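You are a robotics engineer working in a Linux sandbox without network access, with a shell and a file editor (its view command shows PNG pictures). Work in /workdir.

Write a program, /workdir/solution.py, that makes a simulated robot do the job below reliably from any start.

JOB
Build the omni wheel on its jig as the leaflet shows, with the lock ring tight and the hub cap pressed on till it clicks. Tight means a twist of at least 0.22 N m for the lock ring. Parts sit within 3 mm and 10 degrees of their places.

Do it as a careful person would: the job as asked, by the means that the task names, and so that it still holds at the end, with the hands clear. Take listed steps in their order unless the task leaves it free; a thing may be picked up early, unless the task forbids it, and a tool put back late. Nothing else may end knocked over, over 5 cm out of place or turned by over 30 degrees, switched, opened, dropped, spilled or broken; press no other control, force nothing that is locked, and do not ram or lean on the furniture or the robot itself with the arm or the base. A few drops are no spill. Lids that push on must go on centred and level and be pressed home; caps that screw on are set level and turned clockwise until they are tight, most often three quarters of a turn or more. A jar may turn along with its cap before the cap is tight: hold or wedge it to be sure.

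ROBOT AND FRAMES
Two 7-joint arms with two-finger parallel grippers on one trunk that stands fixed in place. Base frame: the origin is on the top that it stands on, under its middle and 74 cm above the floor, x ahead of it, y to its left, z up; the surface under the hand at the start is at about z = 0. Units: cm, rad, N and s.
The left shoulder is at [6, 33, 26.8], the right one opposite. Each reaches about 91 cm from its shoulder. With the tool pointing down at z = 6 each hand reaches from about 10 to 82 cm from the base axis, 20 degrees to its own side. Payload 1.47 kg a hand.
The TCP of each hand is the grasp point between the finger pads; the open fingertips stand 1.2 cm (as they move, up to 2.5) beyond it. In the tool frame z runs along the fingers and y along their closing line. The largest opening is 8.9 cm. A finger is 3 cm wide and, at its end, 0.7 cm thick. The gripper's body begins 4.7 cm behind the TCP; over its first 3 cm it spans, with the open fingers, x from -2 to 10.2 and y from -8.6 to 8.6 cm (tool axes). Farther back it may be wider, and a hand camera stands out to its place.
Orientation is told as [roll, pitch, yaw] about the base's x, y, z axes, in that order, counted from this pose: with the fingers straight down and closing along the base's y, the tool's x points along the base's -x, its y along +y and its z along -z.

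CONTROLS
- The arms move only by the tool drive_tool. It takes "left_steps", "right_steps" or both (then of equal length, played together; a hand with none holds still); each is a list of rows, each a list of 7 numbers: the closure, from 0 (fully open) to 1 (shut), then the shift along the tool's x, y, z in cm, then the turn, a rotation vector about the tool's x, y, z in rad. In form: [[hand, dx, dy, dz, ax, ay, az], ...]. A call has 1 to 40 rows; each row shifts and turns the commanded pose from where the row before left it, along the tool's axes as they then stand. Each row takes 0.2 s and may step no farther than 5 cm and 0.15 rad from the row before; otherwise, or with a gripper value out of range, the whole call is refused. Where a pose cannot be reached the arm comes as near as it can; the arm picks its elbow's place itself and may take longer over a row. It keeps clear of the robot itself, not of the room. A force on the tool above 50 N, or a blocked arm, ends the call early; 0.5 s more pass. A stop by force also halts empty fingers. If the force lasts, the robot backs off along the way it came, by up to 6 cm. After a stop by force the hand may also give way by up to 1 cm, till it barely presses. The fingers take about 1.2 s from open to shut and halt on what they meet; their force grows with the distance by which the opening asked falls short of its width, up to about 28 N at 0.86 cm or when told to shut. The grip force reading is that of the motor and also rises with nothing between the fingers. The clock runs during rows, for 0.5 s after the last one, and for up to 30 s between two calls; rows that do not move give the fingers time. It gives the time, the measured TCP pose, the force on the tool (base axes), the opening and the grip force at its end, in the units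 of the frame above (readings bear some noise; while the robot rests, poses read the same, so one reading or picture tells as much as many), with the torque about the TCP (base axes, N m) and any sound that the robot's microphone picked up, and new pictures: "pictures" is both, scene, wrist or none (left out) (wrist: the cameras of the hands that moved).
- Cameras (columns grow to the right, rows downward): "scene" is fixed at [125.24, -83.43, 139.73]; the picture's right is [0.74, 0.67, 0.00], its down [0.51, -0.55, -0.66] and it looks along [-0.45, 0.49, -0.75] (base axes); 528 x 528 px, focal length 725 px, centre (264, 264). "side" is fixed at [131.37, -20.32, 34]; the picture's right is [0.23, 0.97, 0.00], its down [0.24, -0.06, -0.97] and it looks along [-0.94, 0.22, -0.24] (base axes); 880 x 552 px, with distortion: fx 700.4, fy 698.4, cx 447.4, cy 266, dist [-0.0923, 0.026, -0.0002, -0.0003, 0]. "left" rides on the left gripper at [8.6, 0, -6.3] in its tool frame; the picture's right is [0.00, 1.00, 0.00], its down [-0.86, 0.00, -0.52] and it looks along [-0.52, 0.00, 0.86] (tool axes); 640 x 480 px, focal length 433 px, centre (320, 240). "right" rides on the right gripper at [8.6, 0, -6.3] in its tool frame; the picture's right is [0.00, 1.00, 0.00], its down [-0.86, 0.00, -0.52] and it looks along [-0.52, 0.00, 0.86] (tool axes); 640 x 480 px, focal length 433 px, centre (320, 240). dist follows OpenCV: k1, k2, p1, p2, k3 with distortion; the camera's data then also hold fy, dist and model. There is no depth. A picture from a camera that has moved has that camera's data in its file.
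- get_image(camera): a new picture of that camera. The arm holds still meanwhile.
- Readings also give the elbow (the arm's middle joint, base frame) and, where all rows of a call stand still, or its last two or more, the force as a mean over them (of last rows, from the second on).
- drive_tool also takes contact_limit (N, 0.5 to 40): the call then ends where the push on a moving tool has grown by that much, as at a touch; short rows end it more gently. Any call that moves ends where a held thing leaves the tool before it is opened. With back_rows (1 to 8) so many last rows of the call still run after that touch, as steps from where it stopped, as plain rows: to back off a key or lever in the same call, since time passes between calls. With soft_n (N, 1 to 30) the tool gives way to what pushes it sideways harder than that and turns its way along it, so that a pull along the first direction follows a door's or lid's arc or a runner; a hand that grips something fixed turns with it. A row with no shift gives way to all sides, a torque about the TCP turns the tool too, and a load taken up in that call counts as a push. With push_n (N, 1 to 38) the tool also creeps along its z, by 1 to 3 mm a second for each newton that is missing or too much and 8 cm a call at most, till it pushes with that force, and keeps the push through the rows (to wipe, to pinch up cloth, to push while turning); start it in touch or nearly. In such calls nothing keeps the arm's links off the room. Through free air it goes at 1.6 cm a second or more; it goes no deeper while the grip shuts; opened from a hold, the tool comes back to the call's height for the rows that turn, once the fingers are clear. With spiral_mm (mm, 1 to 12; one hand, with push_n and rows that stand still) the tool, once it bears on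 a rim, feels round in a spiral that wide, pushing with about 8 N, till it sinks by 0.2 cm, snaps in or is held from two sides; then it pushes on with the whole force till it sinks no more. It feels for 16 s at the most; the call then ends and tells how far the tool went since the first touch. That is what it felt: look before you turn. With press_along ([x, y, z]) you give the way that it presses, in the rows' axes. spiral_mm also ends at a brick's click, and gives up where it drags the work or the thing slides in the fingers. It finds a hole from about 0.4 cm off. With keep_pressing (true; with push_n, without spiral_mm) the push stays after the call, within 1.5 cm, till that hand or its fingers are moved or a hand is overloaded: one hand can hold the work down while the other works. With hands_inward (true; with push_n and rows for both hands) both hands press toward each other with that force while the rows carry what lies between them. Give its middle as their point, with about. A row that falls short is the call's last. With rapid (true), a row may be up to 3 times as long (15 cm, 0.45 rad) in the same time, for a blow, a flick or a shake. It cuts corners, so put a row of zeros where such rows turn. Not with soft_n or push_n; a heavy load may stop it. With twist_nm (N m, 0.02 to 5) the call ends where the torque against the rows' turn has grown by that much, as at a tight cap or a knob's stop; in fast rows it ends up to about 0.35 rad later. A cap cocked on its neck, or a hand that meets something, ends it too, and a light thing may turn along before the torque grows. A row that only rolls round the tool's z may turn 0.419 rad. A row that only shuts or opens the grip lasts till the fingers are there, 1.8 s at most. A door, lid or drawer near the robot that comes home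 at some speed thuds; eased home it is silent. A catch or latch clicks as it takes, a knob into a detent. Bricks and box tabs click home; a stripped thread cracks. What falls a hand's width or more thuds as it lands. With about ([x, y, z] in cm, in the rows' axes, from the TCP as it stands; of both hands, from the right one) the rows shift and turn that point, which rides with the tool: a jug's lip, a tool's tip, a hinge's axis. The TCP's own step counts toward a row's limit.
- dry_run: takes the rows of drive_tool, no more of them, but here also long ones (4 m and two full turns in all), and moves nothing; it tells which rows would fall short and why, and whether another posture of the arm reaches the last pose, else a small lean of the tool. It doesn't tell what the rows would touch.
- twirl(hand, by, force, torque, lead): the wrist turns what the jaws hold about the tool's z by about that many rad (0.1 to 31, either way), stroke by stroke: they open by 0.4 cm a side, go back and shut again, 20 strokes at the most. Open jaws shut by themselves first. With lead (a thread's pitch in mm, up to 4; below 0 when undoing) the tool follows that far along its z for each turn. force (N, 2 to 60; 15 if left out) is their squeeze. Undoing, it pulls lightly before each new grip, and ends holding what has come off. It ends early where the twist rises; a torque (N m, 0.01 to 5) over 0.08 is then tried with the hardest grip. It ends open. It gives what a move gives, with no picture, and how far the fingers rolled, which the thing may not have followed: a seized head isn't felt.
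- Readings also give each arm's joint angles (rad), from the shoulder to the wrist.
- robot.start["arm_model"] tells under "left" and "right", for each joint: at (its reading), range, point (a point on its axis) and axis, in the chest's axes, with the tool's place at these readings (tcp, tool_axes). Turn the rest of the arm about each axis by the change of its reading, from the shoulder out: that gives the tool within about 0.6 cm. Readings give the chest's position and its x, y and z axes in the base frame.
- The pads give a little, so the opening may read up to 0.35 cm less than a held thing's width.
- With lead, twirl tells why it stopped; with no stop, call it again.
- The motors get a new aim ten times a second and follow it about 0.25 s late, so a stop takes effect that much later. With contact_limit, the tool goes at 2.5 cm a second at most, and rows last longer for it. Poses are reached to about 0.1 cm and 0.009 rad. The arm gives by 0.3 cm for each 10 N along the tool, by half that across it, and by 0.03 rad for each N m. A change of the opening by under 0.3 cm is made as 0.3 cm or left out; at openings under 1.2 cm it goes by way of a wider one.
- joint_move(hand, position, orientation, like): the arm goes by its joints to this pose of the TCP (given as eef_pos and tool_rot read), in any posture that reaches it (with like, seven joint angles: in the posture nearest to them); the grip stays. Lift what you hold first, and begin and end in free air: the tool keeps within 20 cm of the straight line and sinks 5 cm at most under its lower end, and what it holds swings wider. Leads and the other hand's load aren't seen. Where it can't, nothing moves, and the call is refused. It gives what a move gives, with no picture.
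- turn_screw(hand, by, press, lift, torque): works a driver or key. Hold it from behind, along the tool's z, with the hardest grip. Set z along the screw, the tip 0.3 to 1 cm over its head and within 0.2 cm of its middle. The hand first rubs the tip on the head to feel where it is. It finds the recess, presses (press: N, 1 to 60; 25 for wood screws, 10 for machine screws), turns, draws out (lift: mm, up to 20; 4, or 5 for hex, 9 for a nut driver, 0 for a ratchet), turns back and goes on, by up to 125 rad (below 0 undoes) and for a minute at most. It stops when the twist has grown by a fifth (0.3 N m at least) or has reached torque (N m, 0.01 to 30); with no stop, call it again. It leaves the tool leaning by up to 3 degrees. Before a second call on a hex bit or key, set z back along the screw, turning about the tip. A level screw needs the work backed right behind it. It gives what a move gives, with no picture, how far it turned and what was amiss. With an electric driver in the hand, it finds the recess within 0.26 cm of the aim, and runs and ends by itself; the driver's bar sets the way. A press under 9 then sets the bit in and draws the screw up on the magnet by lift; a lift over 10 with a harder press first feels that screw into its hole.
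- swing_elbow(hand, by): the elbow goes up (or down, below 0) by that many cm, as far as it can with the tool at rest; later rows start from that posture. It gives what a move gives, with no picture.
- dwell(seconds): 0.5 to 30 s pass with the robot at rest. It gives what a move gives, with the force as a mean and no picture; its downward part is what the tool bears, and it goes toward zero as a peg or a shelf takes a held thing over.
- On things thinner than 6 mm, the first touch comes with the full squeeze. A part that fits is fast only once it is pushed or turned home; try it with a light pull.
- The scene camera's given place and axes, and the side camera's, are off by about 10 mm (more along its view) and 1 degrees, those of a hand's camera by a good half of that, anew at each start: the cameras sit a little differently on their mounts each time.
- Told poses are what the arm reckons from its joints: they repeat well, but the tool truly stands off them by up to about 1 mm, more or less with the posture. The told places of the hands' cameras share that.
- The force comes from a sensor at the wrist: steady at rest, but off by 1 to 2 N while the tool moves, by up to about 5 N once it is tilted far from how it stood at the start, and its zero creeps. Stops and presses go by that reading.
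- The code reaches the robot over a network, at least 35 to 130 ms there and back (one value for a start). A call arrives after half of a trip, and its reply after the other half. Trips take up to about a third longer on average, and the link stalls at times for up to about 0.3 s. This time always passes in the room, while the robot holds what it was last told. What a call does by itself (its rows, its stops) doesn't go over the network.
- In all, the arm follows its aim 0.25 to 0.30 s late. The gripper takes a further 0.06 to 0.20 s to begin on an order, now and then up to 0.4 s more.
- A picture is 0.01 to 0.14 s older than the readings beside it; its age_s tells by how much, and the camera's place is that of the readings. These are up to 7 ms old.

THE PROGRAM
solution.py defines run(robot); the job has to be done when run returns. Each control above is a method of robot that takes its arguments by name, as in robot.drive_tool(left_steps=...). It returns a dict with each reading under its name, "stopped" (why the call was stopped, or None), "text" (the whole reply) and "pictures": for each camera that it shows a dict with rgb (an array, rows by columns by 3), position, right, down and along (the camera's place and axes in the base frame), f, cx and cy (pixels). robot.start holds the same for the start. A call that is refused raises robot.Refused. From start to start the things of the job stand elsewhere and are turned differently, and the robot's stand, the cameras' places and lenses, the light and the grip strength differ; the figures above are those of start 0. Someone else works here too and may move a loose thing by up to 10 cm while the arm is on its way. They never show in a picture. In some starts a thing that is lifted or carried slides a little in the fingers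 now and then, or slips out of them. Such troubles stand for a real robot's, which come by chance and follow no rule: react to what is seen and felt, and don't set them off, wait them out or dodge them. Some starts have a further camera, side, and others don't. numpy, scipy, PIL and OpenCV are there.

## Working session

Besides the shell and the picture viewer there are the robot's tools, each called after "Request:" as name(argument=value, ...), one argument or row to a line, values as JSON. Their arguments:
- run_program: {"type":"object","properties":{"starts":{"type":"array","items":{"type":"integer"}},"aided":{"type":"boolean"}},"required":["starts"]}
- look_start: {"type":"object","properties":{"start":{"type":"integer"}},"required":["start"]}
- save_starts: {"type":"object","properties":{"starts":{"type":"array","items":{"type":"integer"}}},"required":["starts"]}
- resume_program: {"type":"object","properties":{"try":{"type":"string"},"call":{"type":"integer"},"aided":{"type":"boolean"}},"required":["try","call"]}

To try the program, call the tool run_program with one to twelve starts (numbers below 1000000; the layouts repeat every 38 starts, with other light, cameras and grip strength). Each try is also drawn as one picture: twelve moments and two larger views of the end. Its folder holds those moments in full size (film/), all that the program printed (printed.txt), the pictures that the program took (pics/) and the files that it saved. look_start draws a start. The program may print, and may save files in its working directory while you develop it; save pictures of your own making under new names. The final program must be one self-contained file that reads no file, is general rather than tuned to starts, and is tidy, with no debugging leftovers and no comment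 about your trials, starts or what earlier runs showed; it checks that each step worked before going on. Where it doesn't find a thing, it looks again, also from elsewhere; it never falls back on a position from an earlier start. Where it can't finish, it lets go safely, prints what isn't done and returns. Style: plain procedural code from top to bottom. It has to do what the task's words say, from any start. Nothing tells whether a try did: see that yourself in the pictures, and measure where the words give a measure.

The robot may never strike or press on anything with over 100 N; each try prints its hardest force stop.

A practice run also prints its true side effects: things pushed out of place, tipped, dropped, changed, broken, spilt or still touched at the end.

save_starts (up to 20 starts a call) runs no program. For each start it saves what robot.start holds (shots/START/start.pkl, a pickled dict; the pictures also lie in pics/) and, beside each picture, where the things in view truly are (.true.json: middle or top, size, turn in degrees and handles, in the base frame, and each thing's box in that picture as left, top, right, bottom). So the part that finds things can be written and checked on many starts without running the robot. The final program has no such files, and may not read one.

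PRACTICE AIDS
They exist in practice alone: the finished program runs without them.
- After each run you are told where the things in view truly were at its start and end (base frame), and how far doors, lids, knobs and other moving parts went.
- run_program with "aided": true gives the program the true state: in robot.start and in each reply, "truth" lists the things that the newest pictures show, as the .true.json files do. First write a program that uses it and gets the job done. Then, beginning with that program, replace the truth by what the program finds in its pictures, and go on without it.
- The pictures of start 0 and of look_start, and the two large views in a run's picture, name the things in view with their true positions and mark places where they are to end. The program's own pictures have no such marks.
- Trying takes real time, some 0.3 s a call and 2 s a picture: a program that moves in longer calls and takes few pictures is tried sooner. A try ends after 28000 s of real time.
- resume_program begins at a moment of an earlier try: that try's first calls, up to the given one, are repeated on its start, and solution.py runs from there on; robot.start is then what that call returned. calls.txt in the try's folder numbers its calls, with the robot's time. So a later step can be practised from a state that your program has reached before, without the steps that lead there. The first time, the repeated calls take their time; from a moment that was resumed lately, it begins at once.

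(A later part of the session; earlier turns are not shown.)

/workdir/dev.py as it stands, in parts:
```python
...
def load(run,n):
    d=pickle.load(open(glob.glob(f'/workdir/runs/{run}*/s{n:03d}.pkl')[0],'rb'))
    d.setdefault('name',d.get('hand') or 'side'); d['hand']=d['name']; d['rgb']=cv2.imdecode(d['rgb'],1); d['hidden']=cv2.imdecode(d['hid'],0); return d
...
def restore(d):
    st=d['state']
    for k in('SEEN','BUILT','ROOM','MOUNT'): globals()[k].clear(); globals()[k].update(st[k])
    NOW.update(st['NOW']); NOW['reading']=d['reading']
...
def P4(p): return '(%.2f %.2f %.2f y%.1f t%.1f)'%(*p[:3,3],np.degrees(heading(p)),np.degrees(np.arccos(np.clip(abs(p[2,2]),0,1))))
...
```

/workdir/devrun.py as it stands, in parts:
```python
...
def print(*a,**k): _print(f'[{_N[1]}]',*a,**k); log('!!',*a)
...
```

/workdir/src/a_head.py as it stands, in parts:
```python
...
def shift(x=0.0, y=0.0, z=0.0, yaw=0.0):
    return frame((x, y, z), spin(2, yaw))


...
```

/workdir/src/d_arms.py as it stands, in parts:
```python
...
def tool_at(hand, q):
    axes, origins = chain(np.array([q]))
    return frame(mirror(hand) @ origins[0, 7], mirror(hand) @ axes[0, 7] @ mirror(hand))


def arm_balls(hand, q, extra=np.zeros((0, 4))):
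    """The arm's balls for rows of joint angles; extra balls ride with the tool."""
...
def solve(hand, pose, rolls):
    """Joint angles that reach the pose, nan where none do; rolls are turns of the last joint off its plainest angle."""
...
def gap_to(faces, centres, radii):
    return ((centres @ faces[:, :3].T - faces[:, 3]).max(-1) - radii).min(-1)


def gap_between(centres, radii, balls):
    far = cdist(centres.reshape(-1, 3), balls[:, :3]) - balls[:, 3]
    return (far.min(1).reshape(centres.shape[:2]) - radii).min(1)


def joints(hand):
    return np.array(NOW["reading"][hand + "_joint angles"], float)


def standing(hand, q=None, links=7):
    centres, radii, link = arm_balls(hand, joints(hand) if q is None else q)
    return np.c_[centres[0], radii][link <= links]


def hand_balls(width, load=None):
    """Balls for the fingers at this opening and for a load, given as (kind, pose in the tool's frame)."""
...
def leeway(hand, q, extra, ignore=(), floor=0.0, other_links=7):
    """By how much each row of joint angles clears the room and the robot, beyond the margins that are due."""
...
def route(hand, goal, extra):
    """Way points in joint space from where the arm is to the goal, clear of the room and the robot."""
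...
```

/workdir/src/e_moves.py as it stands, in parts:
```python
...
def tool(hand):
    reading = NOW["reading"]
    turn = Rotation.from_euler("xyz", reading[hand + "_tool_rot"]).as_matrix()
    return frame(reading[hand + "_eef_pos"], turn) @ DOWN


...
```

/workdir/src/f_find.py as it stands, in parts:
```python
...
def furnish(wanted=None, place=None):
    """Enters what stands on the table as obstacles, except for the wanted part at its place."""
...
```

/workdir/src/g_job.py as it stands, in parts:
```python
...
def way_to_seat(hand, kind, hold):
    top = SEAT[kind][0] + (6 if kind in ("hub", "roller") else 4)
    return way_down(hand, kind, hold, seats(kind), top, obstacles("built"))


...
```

```bash
cd /workdir && grep -v "fit \(locate\|take\|calib\|remeasure\)" runs/019_start10/log.txt | cut -c1-190 | awk '/grooved plate done/{f=1} f' | grep -v "judge" | sed -n 28,75p
```

```text
[250 t=505 r=748]   fit seen_in_hand roller [51] (18.67 -10.72 1.32 y59.8 t0.8) 0.93   err 0.07 -0.02 0.02 yaw -0 
[250 t=505 r=748]   fit seen_in_hand roller [51] (18.67 -10.72 1.32 y59.8 t0.7) 0.93   err 0.07 -0.02 0.02 yaw -0 
[255 t=511 r=754]   fit seen_in_hand roller [52] (17.07 -22.34 11.27 y58.6 t2.2) 0.95   err -0.03 -0.04 -0.03 yaw -1 
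[255 t=511 r=754]   fit seen_in_hand roller [52] (17.07 -22.34 11.28 y58.6 t2.0) 0.95   err -0.03 -0.04 -0.02 yaw -1 
[255 t=511 r=754] check_load [ 0.    0.    0.04 -0.    0.    0.  ] w 2.64
[258 t=514 r=756]   fit seen_in_hand roller [53] (17.07 -22.29 5.96 y58.6 t0.7) 0.87   err 0.07 0.01 0.06 yaw -1 
[258 t=514 r=757]   fit seen_in_hand roller [53] (17.08 -22.28 5.97 y58.6 t0.6) 0.87   err 0.08 0.02 0.07 yaw -1 
[258 t=514 r=757] check_load [-0.   -0.01  0.04 -0.    0.    0.  ] w 2.64
[260 t=516 r=758] bring (17.09 -22.24 5.00 y58.6 t0.0) part (17.09 -22.29 5.01 y58.6 t0.1) q [ 1.34  0.5   0.03  1.83 -0.02  0.8   2.4 ]
[274 t=650 r=1283] mount =========== roller done
[274 t=650 r=1284] plan_grip roller (20.26 -51.02 2.35 y0.0 t0.0) right tilt -0.1 direct True q [-0.88 -0.4   0.03  3.03 -0.12  0.58 -0.75]
[281 t=663 r=1292] plan_grip roller (20.81 -51.00 2.47 y-89.4 t0.0) right tilt -0.1 direct True q [-0.89 -0.38 -0.03  3.    0.09  0.6   0.57]
[291 t=677 r=1301]   fit seen_in_hand roller [59] (20.66 -51.02 2.29 y-89.7 t1.6) 0.96   err 0.06 -0.02 -0.11 yaw 1 
[291 t=677 r=1301]   fit seen_in_hand roller [59] (20.66 -51.04 2.32 y-89.6 t1.0) 0.96   err 0.06 -0.04 -0.08 yaw 1 
[296 t=683 r=1306]   fit seen_in_hand roller [60] (26.03 -27.86 11.20 y58.7 t1.3) 0.79   err 0.03 -0.06 -0.10 yaw -0 
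[296 t=683 r=1306]   fit seen_in_hand roller [60] (26.03 -27.86 11.19 y58.7 t1.4) 0.80   err 0.03 -0.06 -0.11 yaw -0 
[296 t=683 r=1306] check_load [-0.   -0.06 -0.02  0.    0.    0.  ] w 2.68
[299 t=686 r=1309]   fit seen_in_hand roller [61] (26.04 -27.85 5.95 y58.7 t1.6) 0.88   err 0.04 -0.05 -0.05 yaw -0 
[299 t=686 r=1309]   fit seen_in_hand roller [61] (26.06 -27.82 6.00 y58.7 t0.4) 0.88   err 0.06 -0.02 -0.00 yaw -0 
[299 t=686 r=1309] check_load [-0.   -0.1  -0.02  0.    0.    0.  ] w 2.68
[301 t=689 r=1311] bring (26.02 -27.75 5.00 y58.6 t0.0) part (26.01 -27.80 5.02 y58.7 t0.1) q [ 0.31 -0.65 -0.    3.08 -0.09  0.79 -0.65]
[312 t=703 r=1320] mount =========== roller done
[312 t=703 r=1321] plan_grip roller (20.57 -43.00 2.35 y0.0 t0.0) right tilt -0.3 direct True q [-0.48 -0.45  0.02  3.03 -0.17  0.84 -0.34]
[316 t=711 r=1327] plan_grip roller (20.75 -43.02 2.41 y-89.4 t0.0) right tilt -0.3 direct True q [-0.81 -0.51  0.02  3.07  0.3   0.82  0.53]
[326 t=725 r=1335]   fit seen_in_hand roller [67] (20.65 -42.97 2.28 y-89.6 t1.7) 0.95   err 0.05 0.03 -0.12 yaw 0 
[326 t=725 r=1335]   fit seen_in_hand roller [67] (20.65 -42.97 2.27 y-89.6 t1.7) 0.95   err 0.05 0.03 -0.13 yaw 0 
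[331 t=730 r=1340]   fit seen_in_hand roller [68] (21.46 -30.24 11.31 y-1.6 t0.1) 0.00   err 0.06 0.06 0.01 yaw 1 
[331 t=730 r=1340]   fit seen_in_hand roller [68] (21.46 -30.24 11.31 y-1.6 t0.1) 0.00   err 0.06 0.06 0.01 yaw 1 
[331 t=730 r=1340] !! roller: it has shifted in the fingers
[336 t=736 r=1346]   fit seen_in_hand roller [69] (17.54 -10.54 8.91 y59.9 t1.4) 1.00   err 0.04 -0.04 -0.09 yaw -1 
[336 t=736 r=1346]   fit seen_in_hand roller [69] (17.54 -10.54 8.90 y59.9 t1.4) 1.00   err 0.04 -0.04 -0.10 yaw -1 
[336 t=736 r=1346] check_load [ 0.   -0.05 -0.    0.   -0.   -0.  ] w 2.68
[339 t=742 r=1350]     drive_tool {'contact_limit': 3} (17.58 -10.50 3.87 y60.7 t17.1) F [0.1, -0.8, 0.8] T [0.09, 0.03, -0.01] stopped in row 8 (right hand): touch
[350 t=757 r=1360] !! roller: it isn't home
[350 t=757 r=1361] plan_grip roller (17.62 -10.44 1.35 y60.0 t0.0) left tilt 0.0 direct True q [ 1.31  0.28  0.    2.32 -0.    0.54 -0.78]
[358 t=772 r=1372] plan_grip roller (17.88 -10.64 1.24 y60.1 t0.0) left tilt 0.0 direct True q [ 1.31  0.29 -0.    2.31  0.    0.54 -0.79]
[368 t=784 r=1380]   fit seen_in_hand roller [75] (17.75 -10.65 1.28 y60.5 t0.8) 0.89   err -0.05 -0.05 -0.02 yaw -0 
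[368 t=784 r=1380]   fit seen_in_hand roller [75] (17.75 -10.65 1.27 y60.5 t0.9) 0.88   err -0.05 -0.05 -0.03 yaw -0 
[377 t=800 r=1397]   fit seen_in_hand roller [76] (21.50 -30.25 11.31 y178.3 t0.1) 0.00   err 0.10 -0.15 0.01 yaw -1 
[377 t=800 r=1397]   fit seen_in_hand roller [76] (21.50 -30.25 11.31 y178.3 t0.1) 0.00   err 0.10 -0.15 0.01 yaw -1 
[377 t=800 r=1397] !! roller: it has shifted in the fingers
[382 t=805 r=1402]   fit seen_in_hand roller [77] (18.36 -10.69 8.92 y179.9 t1.1) 0.96   err 0.06 -0.09 -0.08 yaw -0 
[382 t=805 r=1402]   fit seen_in_hand roller [77] (18.34 -10.69 8.90 y179.9 t1.6) 0.96   err 0.04 -0.09 -0.10 yaw -0 
[382 t=805 r=1402] check_load [ 0.   -0.11  0.02  0.    0.    0.  ] w 2.64
[385 t=810 r=1405]     drive_tool {'contact_limit': 3} (18.20 -10.88 3.52 y-0.4 t0.3) F [-0.1, 0.4, -0.1] T [-0.04, -0.01, 0.0] stopped in row 8 (left hand): touch
[400 t=834 r=1420] !! roller: it isn't home
[400 t=834 r=1422] plan_grip roller (31.11 -50.96 2.35 y0.0 t0.0) right tilt -0.1 direct True q [-0.58 -0.18 -0.05  2.89  0.14  0.35  2.37]
[407 t=848 r=1431] plan_grip roller (30.62 -50.97 2.35 y-89.4 t0.0) right tilt -0.1 direct True q [-0.61 -0.12 -0.05  2.78  0.14  0.55  0.78]
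```

```bash
cd /workdir && grep -v "fit \(locate\|calib\|remeasure\)" runs/019_start15/log.txt | cut -c1-250 | awk '/hub done/{f=1} f' | sed -n 1,34p; echo; grep -v "fit \(calib\|remeasure\)" runs/019_start19/log.txt | cut -c1-250 | awk '/cover plate done/{f=1} f' | sed -n 1,40p
```

```text
[77 t=136 r=207] mount =========== hub done
[77 t=136 r=207] plan_grip grooved plate (33.77 12.04 0.00 y28.6 t0.0) right tilt 0.0 direct True q [ 1.02  0.51  0.    2.   -0.    0.63 -2.1 ]
[86 t=157 r=244] plan_grip grooved plate (32.94 7.24 0.00 y28.9 t0.0) right tilt 0.0 direct True q [ 0.98  0.4   0.    2.19 -0.    0.55 -2.14]
[91 t=162 r=248]   fit take grooved plate [21, 22] (32.94 7.22 -0.08 y28.9 t0.0) 0.83   err -0.06 -0.08 -0.08 yaw -0 
[91 t=162 r=249]   fit take grooved plate [22] (32.89 7.23 0.00 y28.9 t0.0) 0.78   err -0.11 -0.07 0.00 yaw -0 
[96 t=169 r=254]   fit take grooved plate [23] (32.87 7.26 0.00 y28.7 t0.0) 0.66   err -0.13 -0.04 0.00 yaw -0 
[96 t=169 r=254]   fit seen_in_hand grooved plate [23] (32.90 7.24 -0.06 y28.6 t0.2) 0.87   err -0.10 -0.06 -0.06 yaw -0 
[96 t=169 r=254]   fit seen_in_hand grooved plate [23] (32.90 7.24 -0.06 y28.6 t0.2) 0.87   err -0.10 -0.06 -0.06 yaw -0 
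[98 t=173 r=259]     joint_move {} (31.54 -25.17 14.23 y119.9 t0.0) F [-0.1, 0.2, 0.4] T [-0.04, -0.01, 0.0] stopped (right hand): the held thing left the tool
[98 t=173 r=259] !! grooved plate: it slipped out of the fingers
[100 t=176 r=262]     joint_move {} (31.53 -25.17 14.23 y119.9 t0.0) F [0.0, 0.2, 0.5] T [-0.04, -0.01, 0.0] stopped (right hand): the held thing left the tool
[109 t=187 r=272]   fit judge grooved plate [24, 25, 26] (31.44 -25.04 4.32 y92.0 t2.1) 0.14   err -0.16 0.06 1.22 yaw 0 tilt 18 
[109 t=187 r=272] judge grooved plate False None
[109 t=187 r=272] !! grooved plate: it isn't home
[109 t=187 r=286] !! grooved plate: no hand reaches it
[111 t=187 r=310] plan_grip grooved plate (31.43 -14.11 0.00 y28.6 t0.0) right tilt -0.5 direct False q [ 0.71  0.25  0.02  2.36 -0.17  1.02 -0.17]
[115 t=201 r=320] !! grooved plate: it is not where it seemed to be
[115 t=201 r=323] plan_grip grooved plate (22.80 -40.03 0.00 y5.7 t0.0) right tilt 0.0 direct True q [ 0.99  0.23 -1.6   2.79 -2.54 -0.42  2.39]
[123 t=224 r=358] !! grooved plate: it is not where it seemed to be
[178 t=296 r=486] plan_grip grooved plate (27.53 17.11 0.00 y0.0 t0.0) right tilt 0.0 direct True q [ 1.17  0.55 -0.    1.93  0.    0.66  1.69]
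[186 t=311 r=497] !! grooved plate: it is not where it seemed to be
[249 t=387 r=637] !! Stopped: the grooved plate could not be put on. Not put on: grooved plate, roller, cover plate, lock ring, hub cap.
[249 t=387 r=637] end

[388 t=643 r=843] mount =========== cover plate done
[388 t=643 r=852] plan_grip lock ring (6.14 -23.04 0.00 y0.0 t0.0) left tilt -0.3 direct False q [1.3  0.5  0.25 2.11 0.16 0.29 2.4 ]
[395 t=660 r=861]   fit locate lock ring [91] (6.19 -22.63 0.00 y0.0 t0.0) 0.82   err 0.09 0.27 0.00 
[395 t=660 r=874] plan_grip lock ring (6.19 -22.63 0.00 y0.0 t0.0) left tilt -0.3 direct False q [1.29 0.49 0.26 2.13 0.16 0.29 2.4 ]
[399 t=670 r=879] !! lock ring: the left hand fell short
[401 t=672 r=889] plan_grip lock ring (5.94 -23.45 0.00 y0.0 t0.0) right tilt -0.6 direct False q [ 1.58 -0.27 -0.01  3.02  0.    0.99  0.  ]
[409 t=689 r=898] !! lock ring: it is not where it seemed to be
[417 t=695 r=917] plan_grip lock ring (6.19 -22.87 0.00 y0.0 t0.0) right tilt -0.5 direct False q [ 1.55 -0.39  0.01  3.09 -0.    0.95 -0.01]
[422 t=707 r=924]   fit locate lock ring [98] (6.13 -22.72 0.00 y0.0 t0.0) 0.92   err 0.03 0.18 0.00 
[422 t=707 r=932] plan_grip lock ring (6.13 -22.72 0.00 y0.0 t0.0) right tilt -0.5 direct False q [ 1.56 -0.39  0.01  3.08 -0.    0.94 -0.01]
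[427 t=716 r=936]   fit take lock ring [98, 99] (6.13 -22.68 0.04 y0.0 t0.0) 0.79   err 0.03 0.22 0.04 
[427 t=716 r=936]   fit take lock ring [99] (6.15 -22.72 0.00 y0.0 t0.0) 0.90   err 0.05 0.18 0.00 
[432 t=723 r=940]   fit take lock ring [100] (6.15 -22.72 0.00 y0.0 t0.0) 0.00   err 0.05 0.18 0.00 
[432 t=723 r=940] !! lock ring: the grip is not right
[547 t=845 r=1057] !! Stopped: the lock ring could not be put on. Not put on: lock ring, hub cap.
[547 t=845 r=1057] end
```

```bash
cd /workdir && cat sheet.py; cat > /tmp/v1.py <<'E'
exec(open('/workdir/dev.py').read())
ims=[]
for run,n in (('019_start10',68),('019_start10',76),('019_start19',99),('019_start19',100),('019_start15',24),('019_start15',25)):
    d=load(run,n); im=d['rgb'][:,:,::-1].copy()
    im[d['hidden']>0]=(im[d['hidden']>0]*0.7+np.array([70,0,70])).astype(np.uint8)
    ims.append(im)
cv2.imwrite('/tmp/a.png',np.vstack([np.hstack(ims[:2]),np.hstack(ims[2:4]),np.hstack(ims[4:])]))
E
python3 /tmp/v1.py; grep -n "refused\|no free\|fell short" runs/019_*/log.txt | cut -c1-250
```

```text
import sys, cv2, numpy as np
def sheet(files, out, cols, scale=1.0, labels=None):
    ims=[]
    for i,f in enumerate(files):
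        im=cv2.imread(f) if isinstance(f,str) else f.copy()
        if scale!=1: im=cv2.resize(im,None,fx=scale,fy=scale,interpolation=cv2.INTER_AREA if scale<1 else cv2.INTER_CUBIC)
        lab = labels[i] if labels else (f if isinstance(f,str) else '')
        cv2.putText(im,str(lab)[-40:],(4,16),0,0.5,(0,255,255),1)
        ims.append(im)
    h=max(i.shape[0] for i in ims); w=max(i.shape[1] for i in ims)
    rows=(len(ims)+cols-1)//cols
    S=np.zeros((rows*h,cols*w,3),np.uint8)
    for k,im in enumerate(ims):
        S[(k//cols)*h:(k//cols)*h+im.shape[0],(k%cols)*w:(k%cols)*w+im.shape[1]]=im
    cv2.imwrite(out,S)
if __name__=='__main__':
    sheet(sys.argv[4:],sys.argv[1],int(sys.argv[2]),float(sys.argv[3]))
runs/019_start11/log.txt:6:[47 t=101 r=191] !! hub: joint_move was refused: it found no way there; nothing moved
runs/019_start12/log.txt:6:[42 t=96 r=176] !! hub: joint_move was refused: it found no way there; nothing moved
runs/019_start12/log.txt:388:[617 t=1133 r=1361] !! hub cap: no free way for the right arm
runs/019_start17/log.txt:32:[86 t=219 r=1978] !! grooved plate: joint_move was refused: it found no way there; nothing moved
runs/019_start17/log.txt:48:[122 t=266 r=2013] !! grooved plate: joint_move was refused: it found no way there; nothing moved
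runs/019_start17/log.txt:64:[158 t=314 r=2047] !! grooved plate: joint_move was refused: it found no way there; nothing moved
runs/019_start17/log.txt:80:[194 t=360 r=2082] !! grooved plate: joint_move was refused: it found no way there; nothing moved
runs/019_start19/log.txt:53:[132 t=303 r=596] !! roller: joint_move was refused: it found no way there; nothing moved
runs/019_start19/log.txt:309:[399 t=670 r=879] !! lock ring: the left hand fell short
runs/019_start9/log.txt:33:[92 t=191 r=310] !! grooved plate: no free way for the left arm
runs/019_start9/log.txt:175:[252 t=433 r=559] !! roller: joint_move was refused: it found no way there; nothing moved
runs/019_start9/log.txt:217:[300 t=502 r=624] !! roller: joint_move was refused: it found no way there; nothing moved
runs/019_start9/log.txt:265:[366 t=608 r=702] !! roller: joint_move was refused: it found no way there; nothing moved
runs/019_start9/log.txt:329:[443 t=721 r=788] !! lock ring: joint_move was refused: it found no way there; nothing moved
```

View /tmp/a.png

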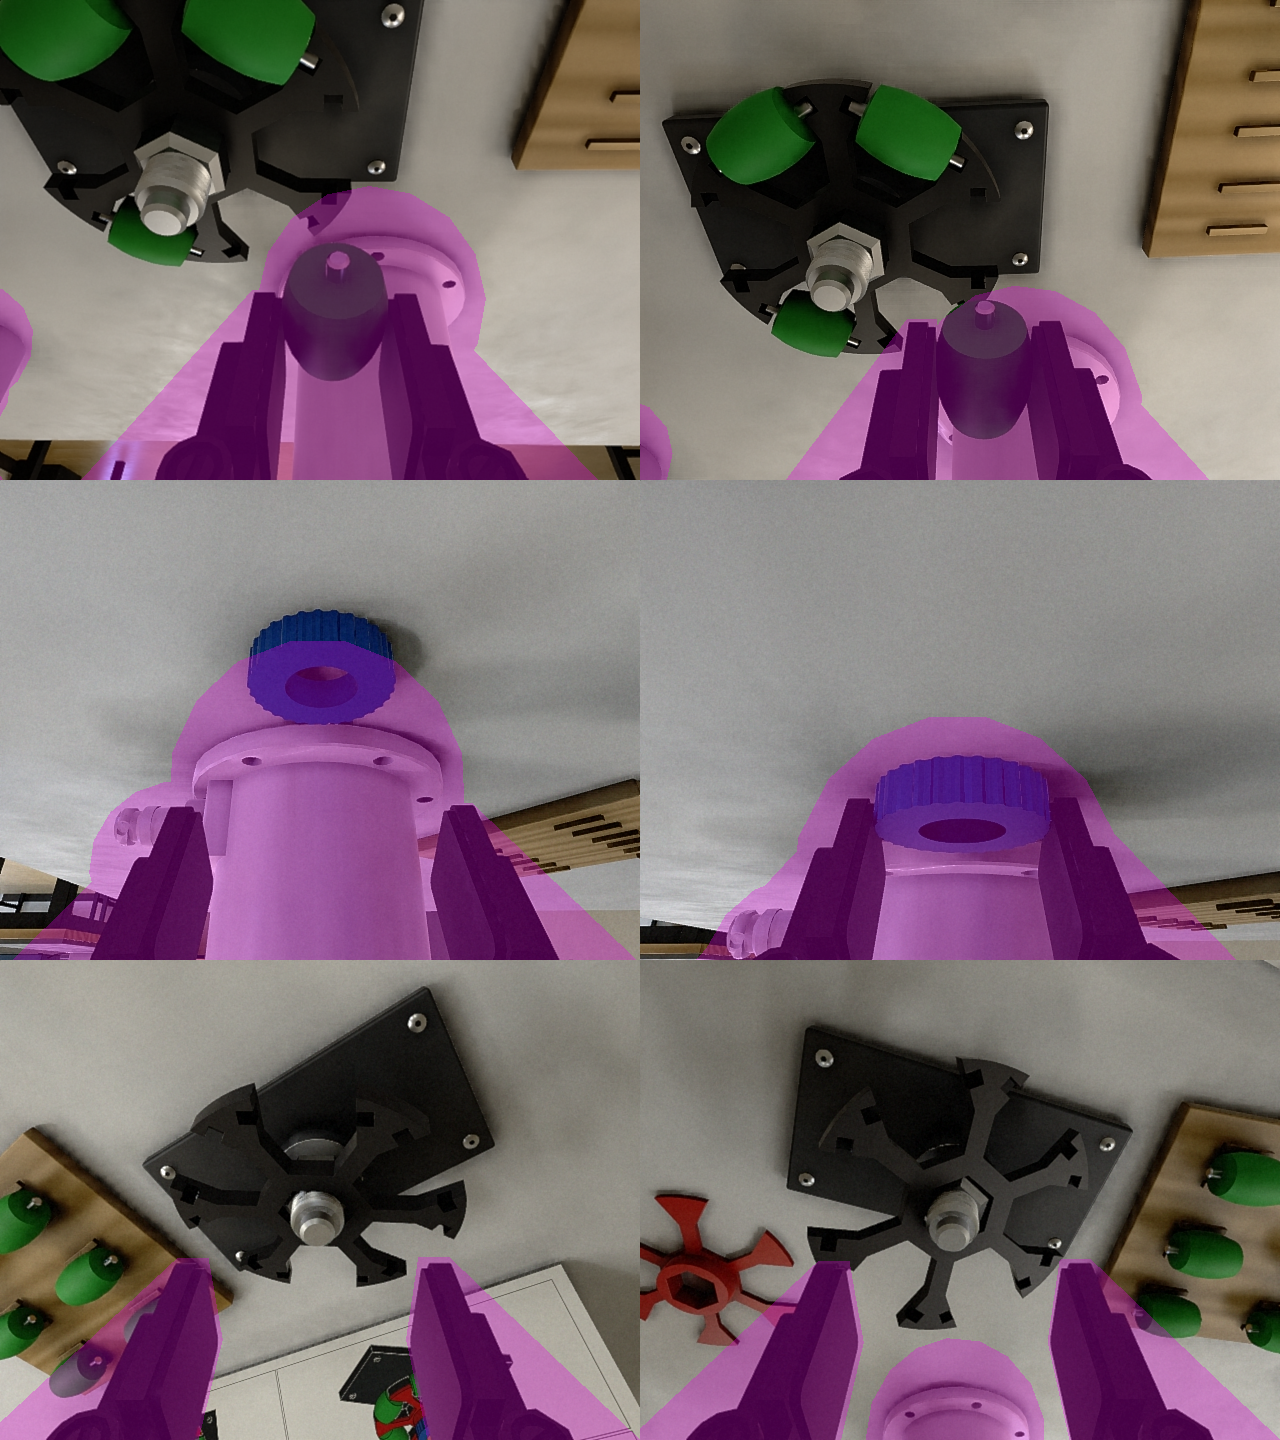

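```bash
cd /workdir && sed -n 84,89p runs/019_start17/calls.txt | cut -c1-330; sed -n 24,34p runs/019_start17/log.txt | cut -c1-200; for x in "11 47" "12 42" "19 132" "9 252" "9 443"; do set -- $x; echo == $x; grep -B2 "^\[$2 .*refused" runs/019_start$1/log.txt | cut -c1-200; grep "^ *$2\b" runs/019_start$1/calls.txt | cut -c1-330; done
```

```text
84 216.3 s drive_tool
85 217.9 s joint_move
86 219.4 s joint_move
87 220.2 s drive_tool
88 221.8 s joint_move
89 223.3 s joint_move
[69 t=198 r=1961] plan_grip grooved plate (19.59 -2.89 0.00 y0.0 t0.0) right tilt 0.0 direct True q [-0.59 -0.14  1.81  2.74  0.37  0.39 -0.69]
[73 t=203 r=1965]   fit locate grooved plate [15] (19.32 -2.62 0.00 y1.5 t0.0) 0.78   err 0.02 0.08 0.00 yaw 0 
[73 t=203 r=1965] plan_grip grooved plate (19.32 -2.62 0.00 y1.5 t0.0) right tilt 0.0 direct True q [-0.6  -0.14  1.84  2.74  0.37  0.39 -0.7 ]
[78 t=209 r=1968]   fit take grooved plate [15, 16] (19.30 -2.64 -0.00 y1.5 t0.0) 0.82   err -0.00 0.06 -0.00 yaw 0 
[78 t=209 r=1968]   fit take grooved plate [16] (19.29 -2.64 0.00 y1.4 t0.0) 0.86   err -0.01 0.06 0.00 yaw 0 
[83 t=215 r=1973]   fit take grooved plate [17] (19.27 -2.57 0.00 y1.5 t0.0) 0.80   err -0.03 0.03 0.00 yaw 1 
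[83 t=215 r=1973]   fit seen_in_hand grooved plate [17] (19.27 -2.56 0.01 y1.6 t0.2) 0.80   err -0.03 0.04 0.01 yaw 1 
[83 t=215 r=1973]   fit seen_in_hand grooved plate [17] (19.27 -2.56 0.01 y1.6 t0.2) 0.80   err -0.03 0.04 0.01 yaw 1 
[86 t=219 r=1978] !! grooved plate: joint_move was refused: it found no way there; nothing moved
[91 t=224 r=1983]   fit seen_in_hand grooved plate [18] (28.29 -20.10 8.99 y0.4 t0.6) 0.87   err -0.01 0.00 0.09 yaw 0 
[91 t=224 r=1983]   fit seen_in_hand grooved plate [18] (28.29 -20.10 8.99 y0.4 t0.6) 0.87   err -0.01 0.00 0.09 yaw 0 
== 11 47
[43 t=89 r=165]   fit calibrate jig [8, 9, 10, 11] (36.40 -25.05 -0.00 y89.8 t0.1) 0.91  [ 0.23 -0.02  0.37 -0.22  0.19  0.17]
[45 t=89 r=187] plan_grip hub (21.06 -33.62 0.00 y0.0 t0.0) left tilt 0.0 direct True q [ 1.35  0.97 -0.    1.12  0.    1.05 -0.22]
[47 t=101 r=191] !! hub: joint_move was refused: it found no way there; nothing moved
47 101.1 s joint_move
== 12 42
[38 t=80 r=139]   fit calibrate jig [7, 8, 9, 10] (31.54 -20.03 0.00 y89.9 t0.1) 0.99  [ 0.56  0.01  0.2  -0.13 -0.58 -0.43]
[38 t=80 r=166] plan_grip hub (13.88 -31.76 0.00 y0.0 t0.0) left tilt 1.05 direct False q [ 1.17  0.89 -0.03  1.52  1.29  1.14 -2.32]
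[42 t=96 r=176] !! hub: joint_move was refused: it found no way there; nothing moved
42 95.5 s joint_move
== 19 132
[130 t=267 r=470] mount =========== grooved plate done
[130 t=267 r=474] plan_grip roller (22.54 -37.03 2.35 y0.0 t0.0) left tilt 0.2 direct True q [ 1.49  1.14 -0.22  0.83  0.    1.15  1.4 ]
[132 t=303 r=596] !! roller: joint_move was refused: it found no way there; nothing moved
132 303.0 s joint_move
== 9 252
[246 t=412 r=522]   fit locate roller [57] (20.23 -40.82 2.38 y-88.2 t0.0) 0.85   err 0.13 0.08 -0.02 yaw -0 
[246 t=412 r=523] plan_grip roller (20.23 -40.82 2.38 y-88.2 t0.0) left tilt 0.2 direct True q [ 1.35  1.11  0.04  0.91  0.    0.93 -0.17]
[252 t=433 r=559] !! roller: joint_move was refused: it found no way there; nothing moved
252 433.3 s joint_move
== 9 443
[437 t=706 r=776] mount =========== cover plate done
[437 t=706 r=781] plan_grip lock ring (10.27 -22.30 0.00 y0.0 t0.0) left tilt 0.0 direct True q [ 1.56  0.57 -0.07  1.89  0.06  0.69  0.41]
[443 t=721 r=788] !! lock ring: joint_move was refused: it found no way there; nothing moved
443 721.0 s joint_move
```

```bash
cd /workdir && cat fake.py | head -60; grep "plan_grip\|bring\|!!" runs/019_start17/log.txt | sed -n 3,22p | cut -c1-200; cat > /tmp/v2.py <<'E'
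exec(open('/workdir/dev.py').read())
d=load('019_start17',18); restore(d)
print(joints('left'),joints('right'),P4(tool('left')),P4(tool('right')))
kind,ld=NOW['right']['load']; furnish()
c,q,seat=way_to_seat('right',kind,np.linalg.inv(ld)); print(c,q,P4(seat))
print(gap_between(*arm_balls('right',q,hand_balls(7))[:2],standing('left')))
d=load('019_start17',17); restore(d)
print(joints('left'),joints('right'),P4(tool('left')),P4(tool('right')))
E
python3 /tmp/v2.py
```

```text
# quick syntax/flow check without the simulator
from dev import *
import dev,time
st=start(0)
class R:
    start=st
    class Refused(Exception): pass
    def __getattr__(s,k): raise KeyboardInterrupt(k)
t=time.time()
try: survey(R())
except KeyboardInterrupt as e: print('first call',e,time.time()-t)
for k,v in SEEN.items(): print(k,[(round(s,2),p[:2,3].round(0)) for s,p in v])
[56 t=181 r=1951] bring (39.98 -9.56 2.50 y15.2 t0.0) part (39.97 -9.55 2.52 y15.0 t0.1) q [-0.64  0.31  1.22  2.43 -0.49  0.66  2.29]
[69 t=198 r=1961] plan_grip grooved plate (19.59 -2.89 0.00 y0.0 t0.0) right tilt 0.0 direct True q [-0.59 -0.14  1.81  2.74  0.37  0.39 -0.69]
[73 t=203 r=1965] plan_grip grooved plate (19.32 -2.62 0.00 y1.5 t0.0) right tilt 0.0 direct True q [-0.6  -0.14  1.84  2.74  0.37  0.39 -0.7 ]
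[86 t=219 r=1978] !! grooved plate: joint_move was refused: it found no way there; nothing moved
[105 t=243 r=1995] !! grooved plate: it isn't home
[105 t=243 r=1995] plan_grip grooved plate (28.34 -20.00 0.00 y0.2 t0.0) right tilt 0.0 direct True q [ 0.53 -0.19  0.    2.99  0.    0.33  2.09]
[109 t=247 r=1999] plan_grip grooved plate (28.83 -20.14 0.00 y-0.8 t0.0) right tilt 0.0 direct True q [ 0.51 -0.17 -0.    2.98 -0.    0.33  0.  ]
[122 t=266 r=2013] !! grooved plate: joint_move was refused: it found no way there; nothing moved
[141 t=291 r=2031] !! grooved plate: it isn't home
[141 t=291 r=2031] plan_grip grooved plate (29.23 -19.39 0.00 y0.0 t0.0) right tilt 0.0 direct True q [ 0.53 -0.15 -0.    2.96  0.    0.33  2.1 ]
[145 t=295 r=2034] plan_grip grooved plate (28.88 -19.21 0.00 y58.8 t0.0) right tilt 0.0 direct True q [ 0.54 -0.16  0.    2.97  0.    0.33  0.04]
[158 t=314 r=2047] !! grooved plate: joint_move was refused: it found no way there; nothing moved
[177 t=339 r=2065] !! grooved plate: it isn't home
[177 t=339 r=2065] plan_grip grooved plate (28.75 -19.19 0.00 y60.0 t0.0) right tilt 0.0 direct True q [ 0.55 -0.16  0.    2.97  0.    0.33  0.02]
[181 t=344 r=2069] plan_grip grooved plate (28.42 -18.81 0.00 y0.1 t0.0) right tilt 0.0 direct True q [ 0.56 -0.16 -0.    2.97 -0.    0.33  0.04]
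[194 t=360 r=2082] !! grooved plate: joint_move was refused: it found no way there; nothing moved
[213 t=385 r=2100] !! grooved plate: it isn't home
[213 t=385 r=2101] plan_grip grooved plate (27.95 -18.30 0.00 y-0.0 t0.0) right tilt 0.0 direct True q [ 0.59 -0.17 -0.    2.98  0.    0.33  0.07]
[217 t=391 r=2105] plan_grip grooved plate (27.59 -17.96 0.00 y0.8 t0.0) right tilt 0.0 direct True q [ 0.61 -0.17 -0.    2.98 -0.    0.33 -0.98]
[238 t=417 r=2129] !! grooved plate: it slipped out of the fingers
[-2.019 -0.098  0.019  1.997  0.     1.244 -1.599] [ 0.529 -0.581 -0.003  2.925 -0.007  0.798 -1.042] (-12.65 73.74 28.07 y23.0 t0.3) (28.34 -20.12 11.11 y90.1 t0.2)
2.333768924270648 [[-1.201  0.268  1.83   2.372 -0.339  0.869 -0.97 ]
 [-0.881  0.234  1.483  2.416 -0.348  0.735 -0.97 ]
 [-0.427  0.237  1.006  2.442 -0.354  0.601 -0.97 ]] (39.92 -9.54 3.70 y15.1 t0.0)
[37.169 37.839 38.662]
[-2.019 -0.098  0.019  1.997  0.     1.244 -1.599] [ 0.325  0.038  0.817  2.747 -0.073  0.368 -0.386] (-12.66 73.74 28.07 y23.0 t0.3) (19.33 -2.62 2.11 y91.4 t0.1)
```

```bash
cd /workdir && ls runs/019_start17/film | head -20; cat > /tmp/v2.py <<'E'
exec(open('/workdir/dev.py').read())
d=load('019_start17',18); restore(d)
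kind,ld=NOW['right']['load']; furnish()
c,q,seat=way_to_seat('right',kind,np.linalg.inv(ld))
print(ROOM['wall'], NOW['leaflet'].round(0))
ex=hand_balls(7,NOW['right']['load'])
def gaps(hand,q):
    c,r,l=arm_balls(hand,q,ex); m=l>=2
    return {k:gap_to(f,c[:,m],r[m]).round(1) for k,f in ROOM.items() if k in('wall','leaflet')}
print(gaps('right',q))
for roll in (0,):
    s=solve('right',shift(z=8.4)@seat@np.linalg.inv(ld),np.array([0.,0.05,-.05])); print(s[:3], gaps('right',s[:3]))
path=route('right',q[0],ex); print(path)
Q=np.linspace(joints('right'),path[0],7); print(gaps('right',Q)); print([P4(tool_at('right',x)) for x in Q]); print(leeway('right',Q,ex))
E
python3 /tmp/v2.py; python3 sheet.py /tmp/a.png 3 1 $(ls runs/019_start17/film/* | sed -n '2p;3p;4p')
```

```text
00_0s.png
01_80s.png
02_207s.png
03_286s.png
04_440s.png
05_670s.png
06_944s.png
07_996s.png
08_1037s.png
09_1058s.png
10_1100s.png
11_1116s.png
[[ -0.631  -0.776  -0.    -57.899]] [[ 41.  13.   0.]
 [ 51.  24.  28.]
 [ 54.  28.   0.]
 [ 75. -15.   0.]
 [ 85.  -4.  28.]
 [ 88.   1.   0.]]
{'leaflet': array([14.9, 12.9, 11. ]), 'wall': array([32.4, 32.4, 32.4])}
[[ 0.606  2.521 -3.138  2.383 -3.142  3.004 -1.23 ]
 [ 0.579  2.52   3.13   2.383 -3.076  3.004 -1.18 ]
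 [ 0.633  2.52  -3.122  2.383  3.076  3.004 -1.28 ]] {'leaflet': array([14.9, 14.9, 14.9]), 'wall': array([32.4, 32.4, 32.4])}
[array([-0.81 ,  0.033,  1.402,  2.266, -0.241,  0.843, -0.931]), array([-1.201,  0.268,  1.83 ,  2.372, -0.339,  0.869, -0.97 ])]
{'leaflet': array([27.3, 26.2, 24.2, 21.5, 18.7, 15.8, 13.3]), 'wall': array([46.1, 43.9, 41.5, 38.7, 35.6, 32.2, 28.6])}
['(28.36 -20.08 11.12 y90.1 t0.2)', '(32.04 -20.81 12.23 y89.6 t8.0)', '(35.00 -20.41 12.62 y90.1 t13.2)', '(37.52 -18.94 12.47 y91.6 t15.6)', '(39.85 -16.54 12.37 y93.5 t15.2)', '(42.26 -13.46 13.14 y95.1 t12.3)', '(45.03 -10.18 15.66 y96.0 t8.7)']
[6.605 4.959 3.303 1.297 0.439 1.451 4.188]
```

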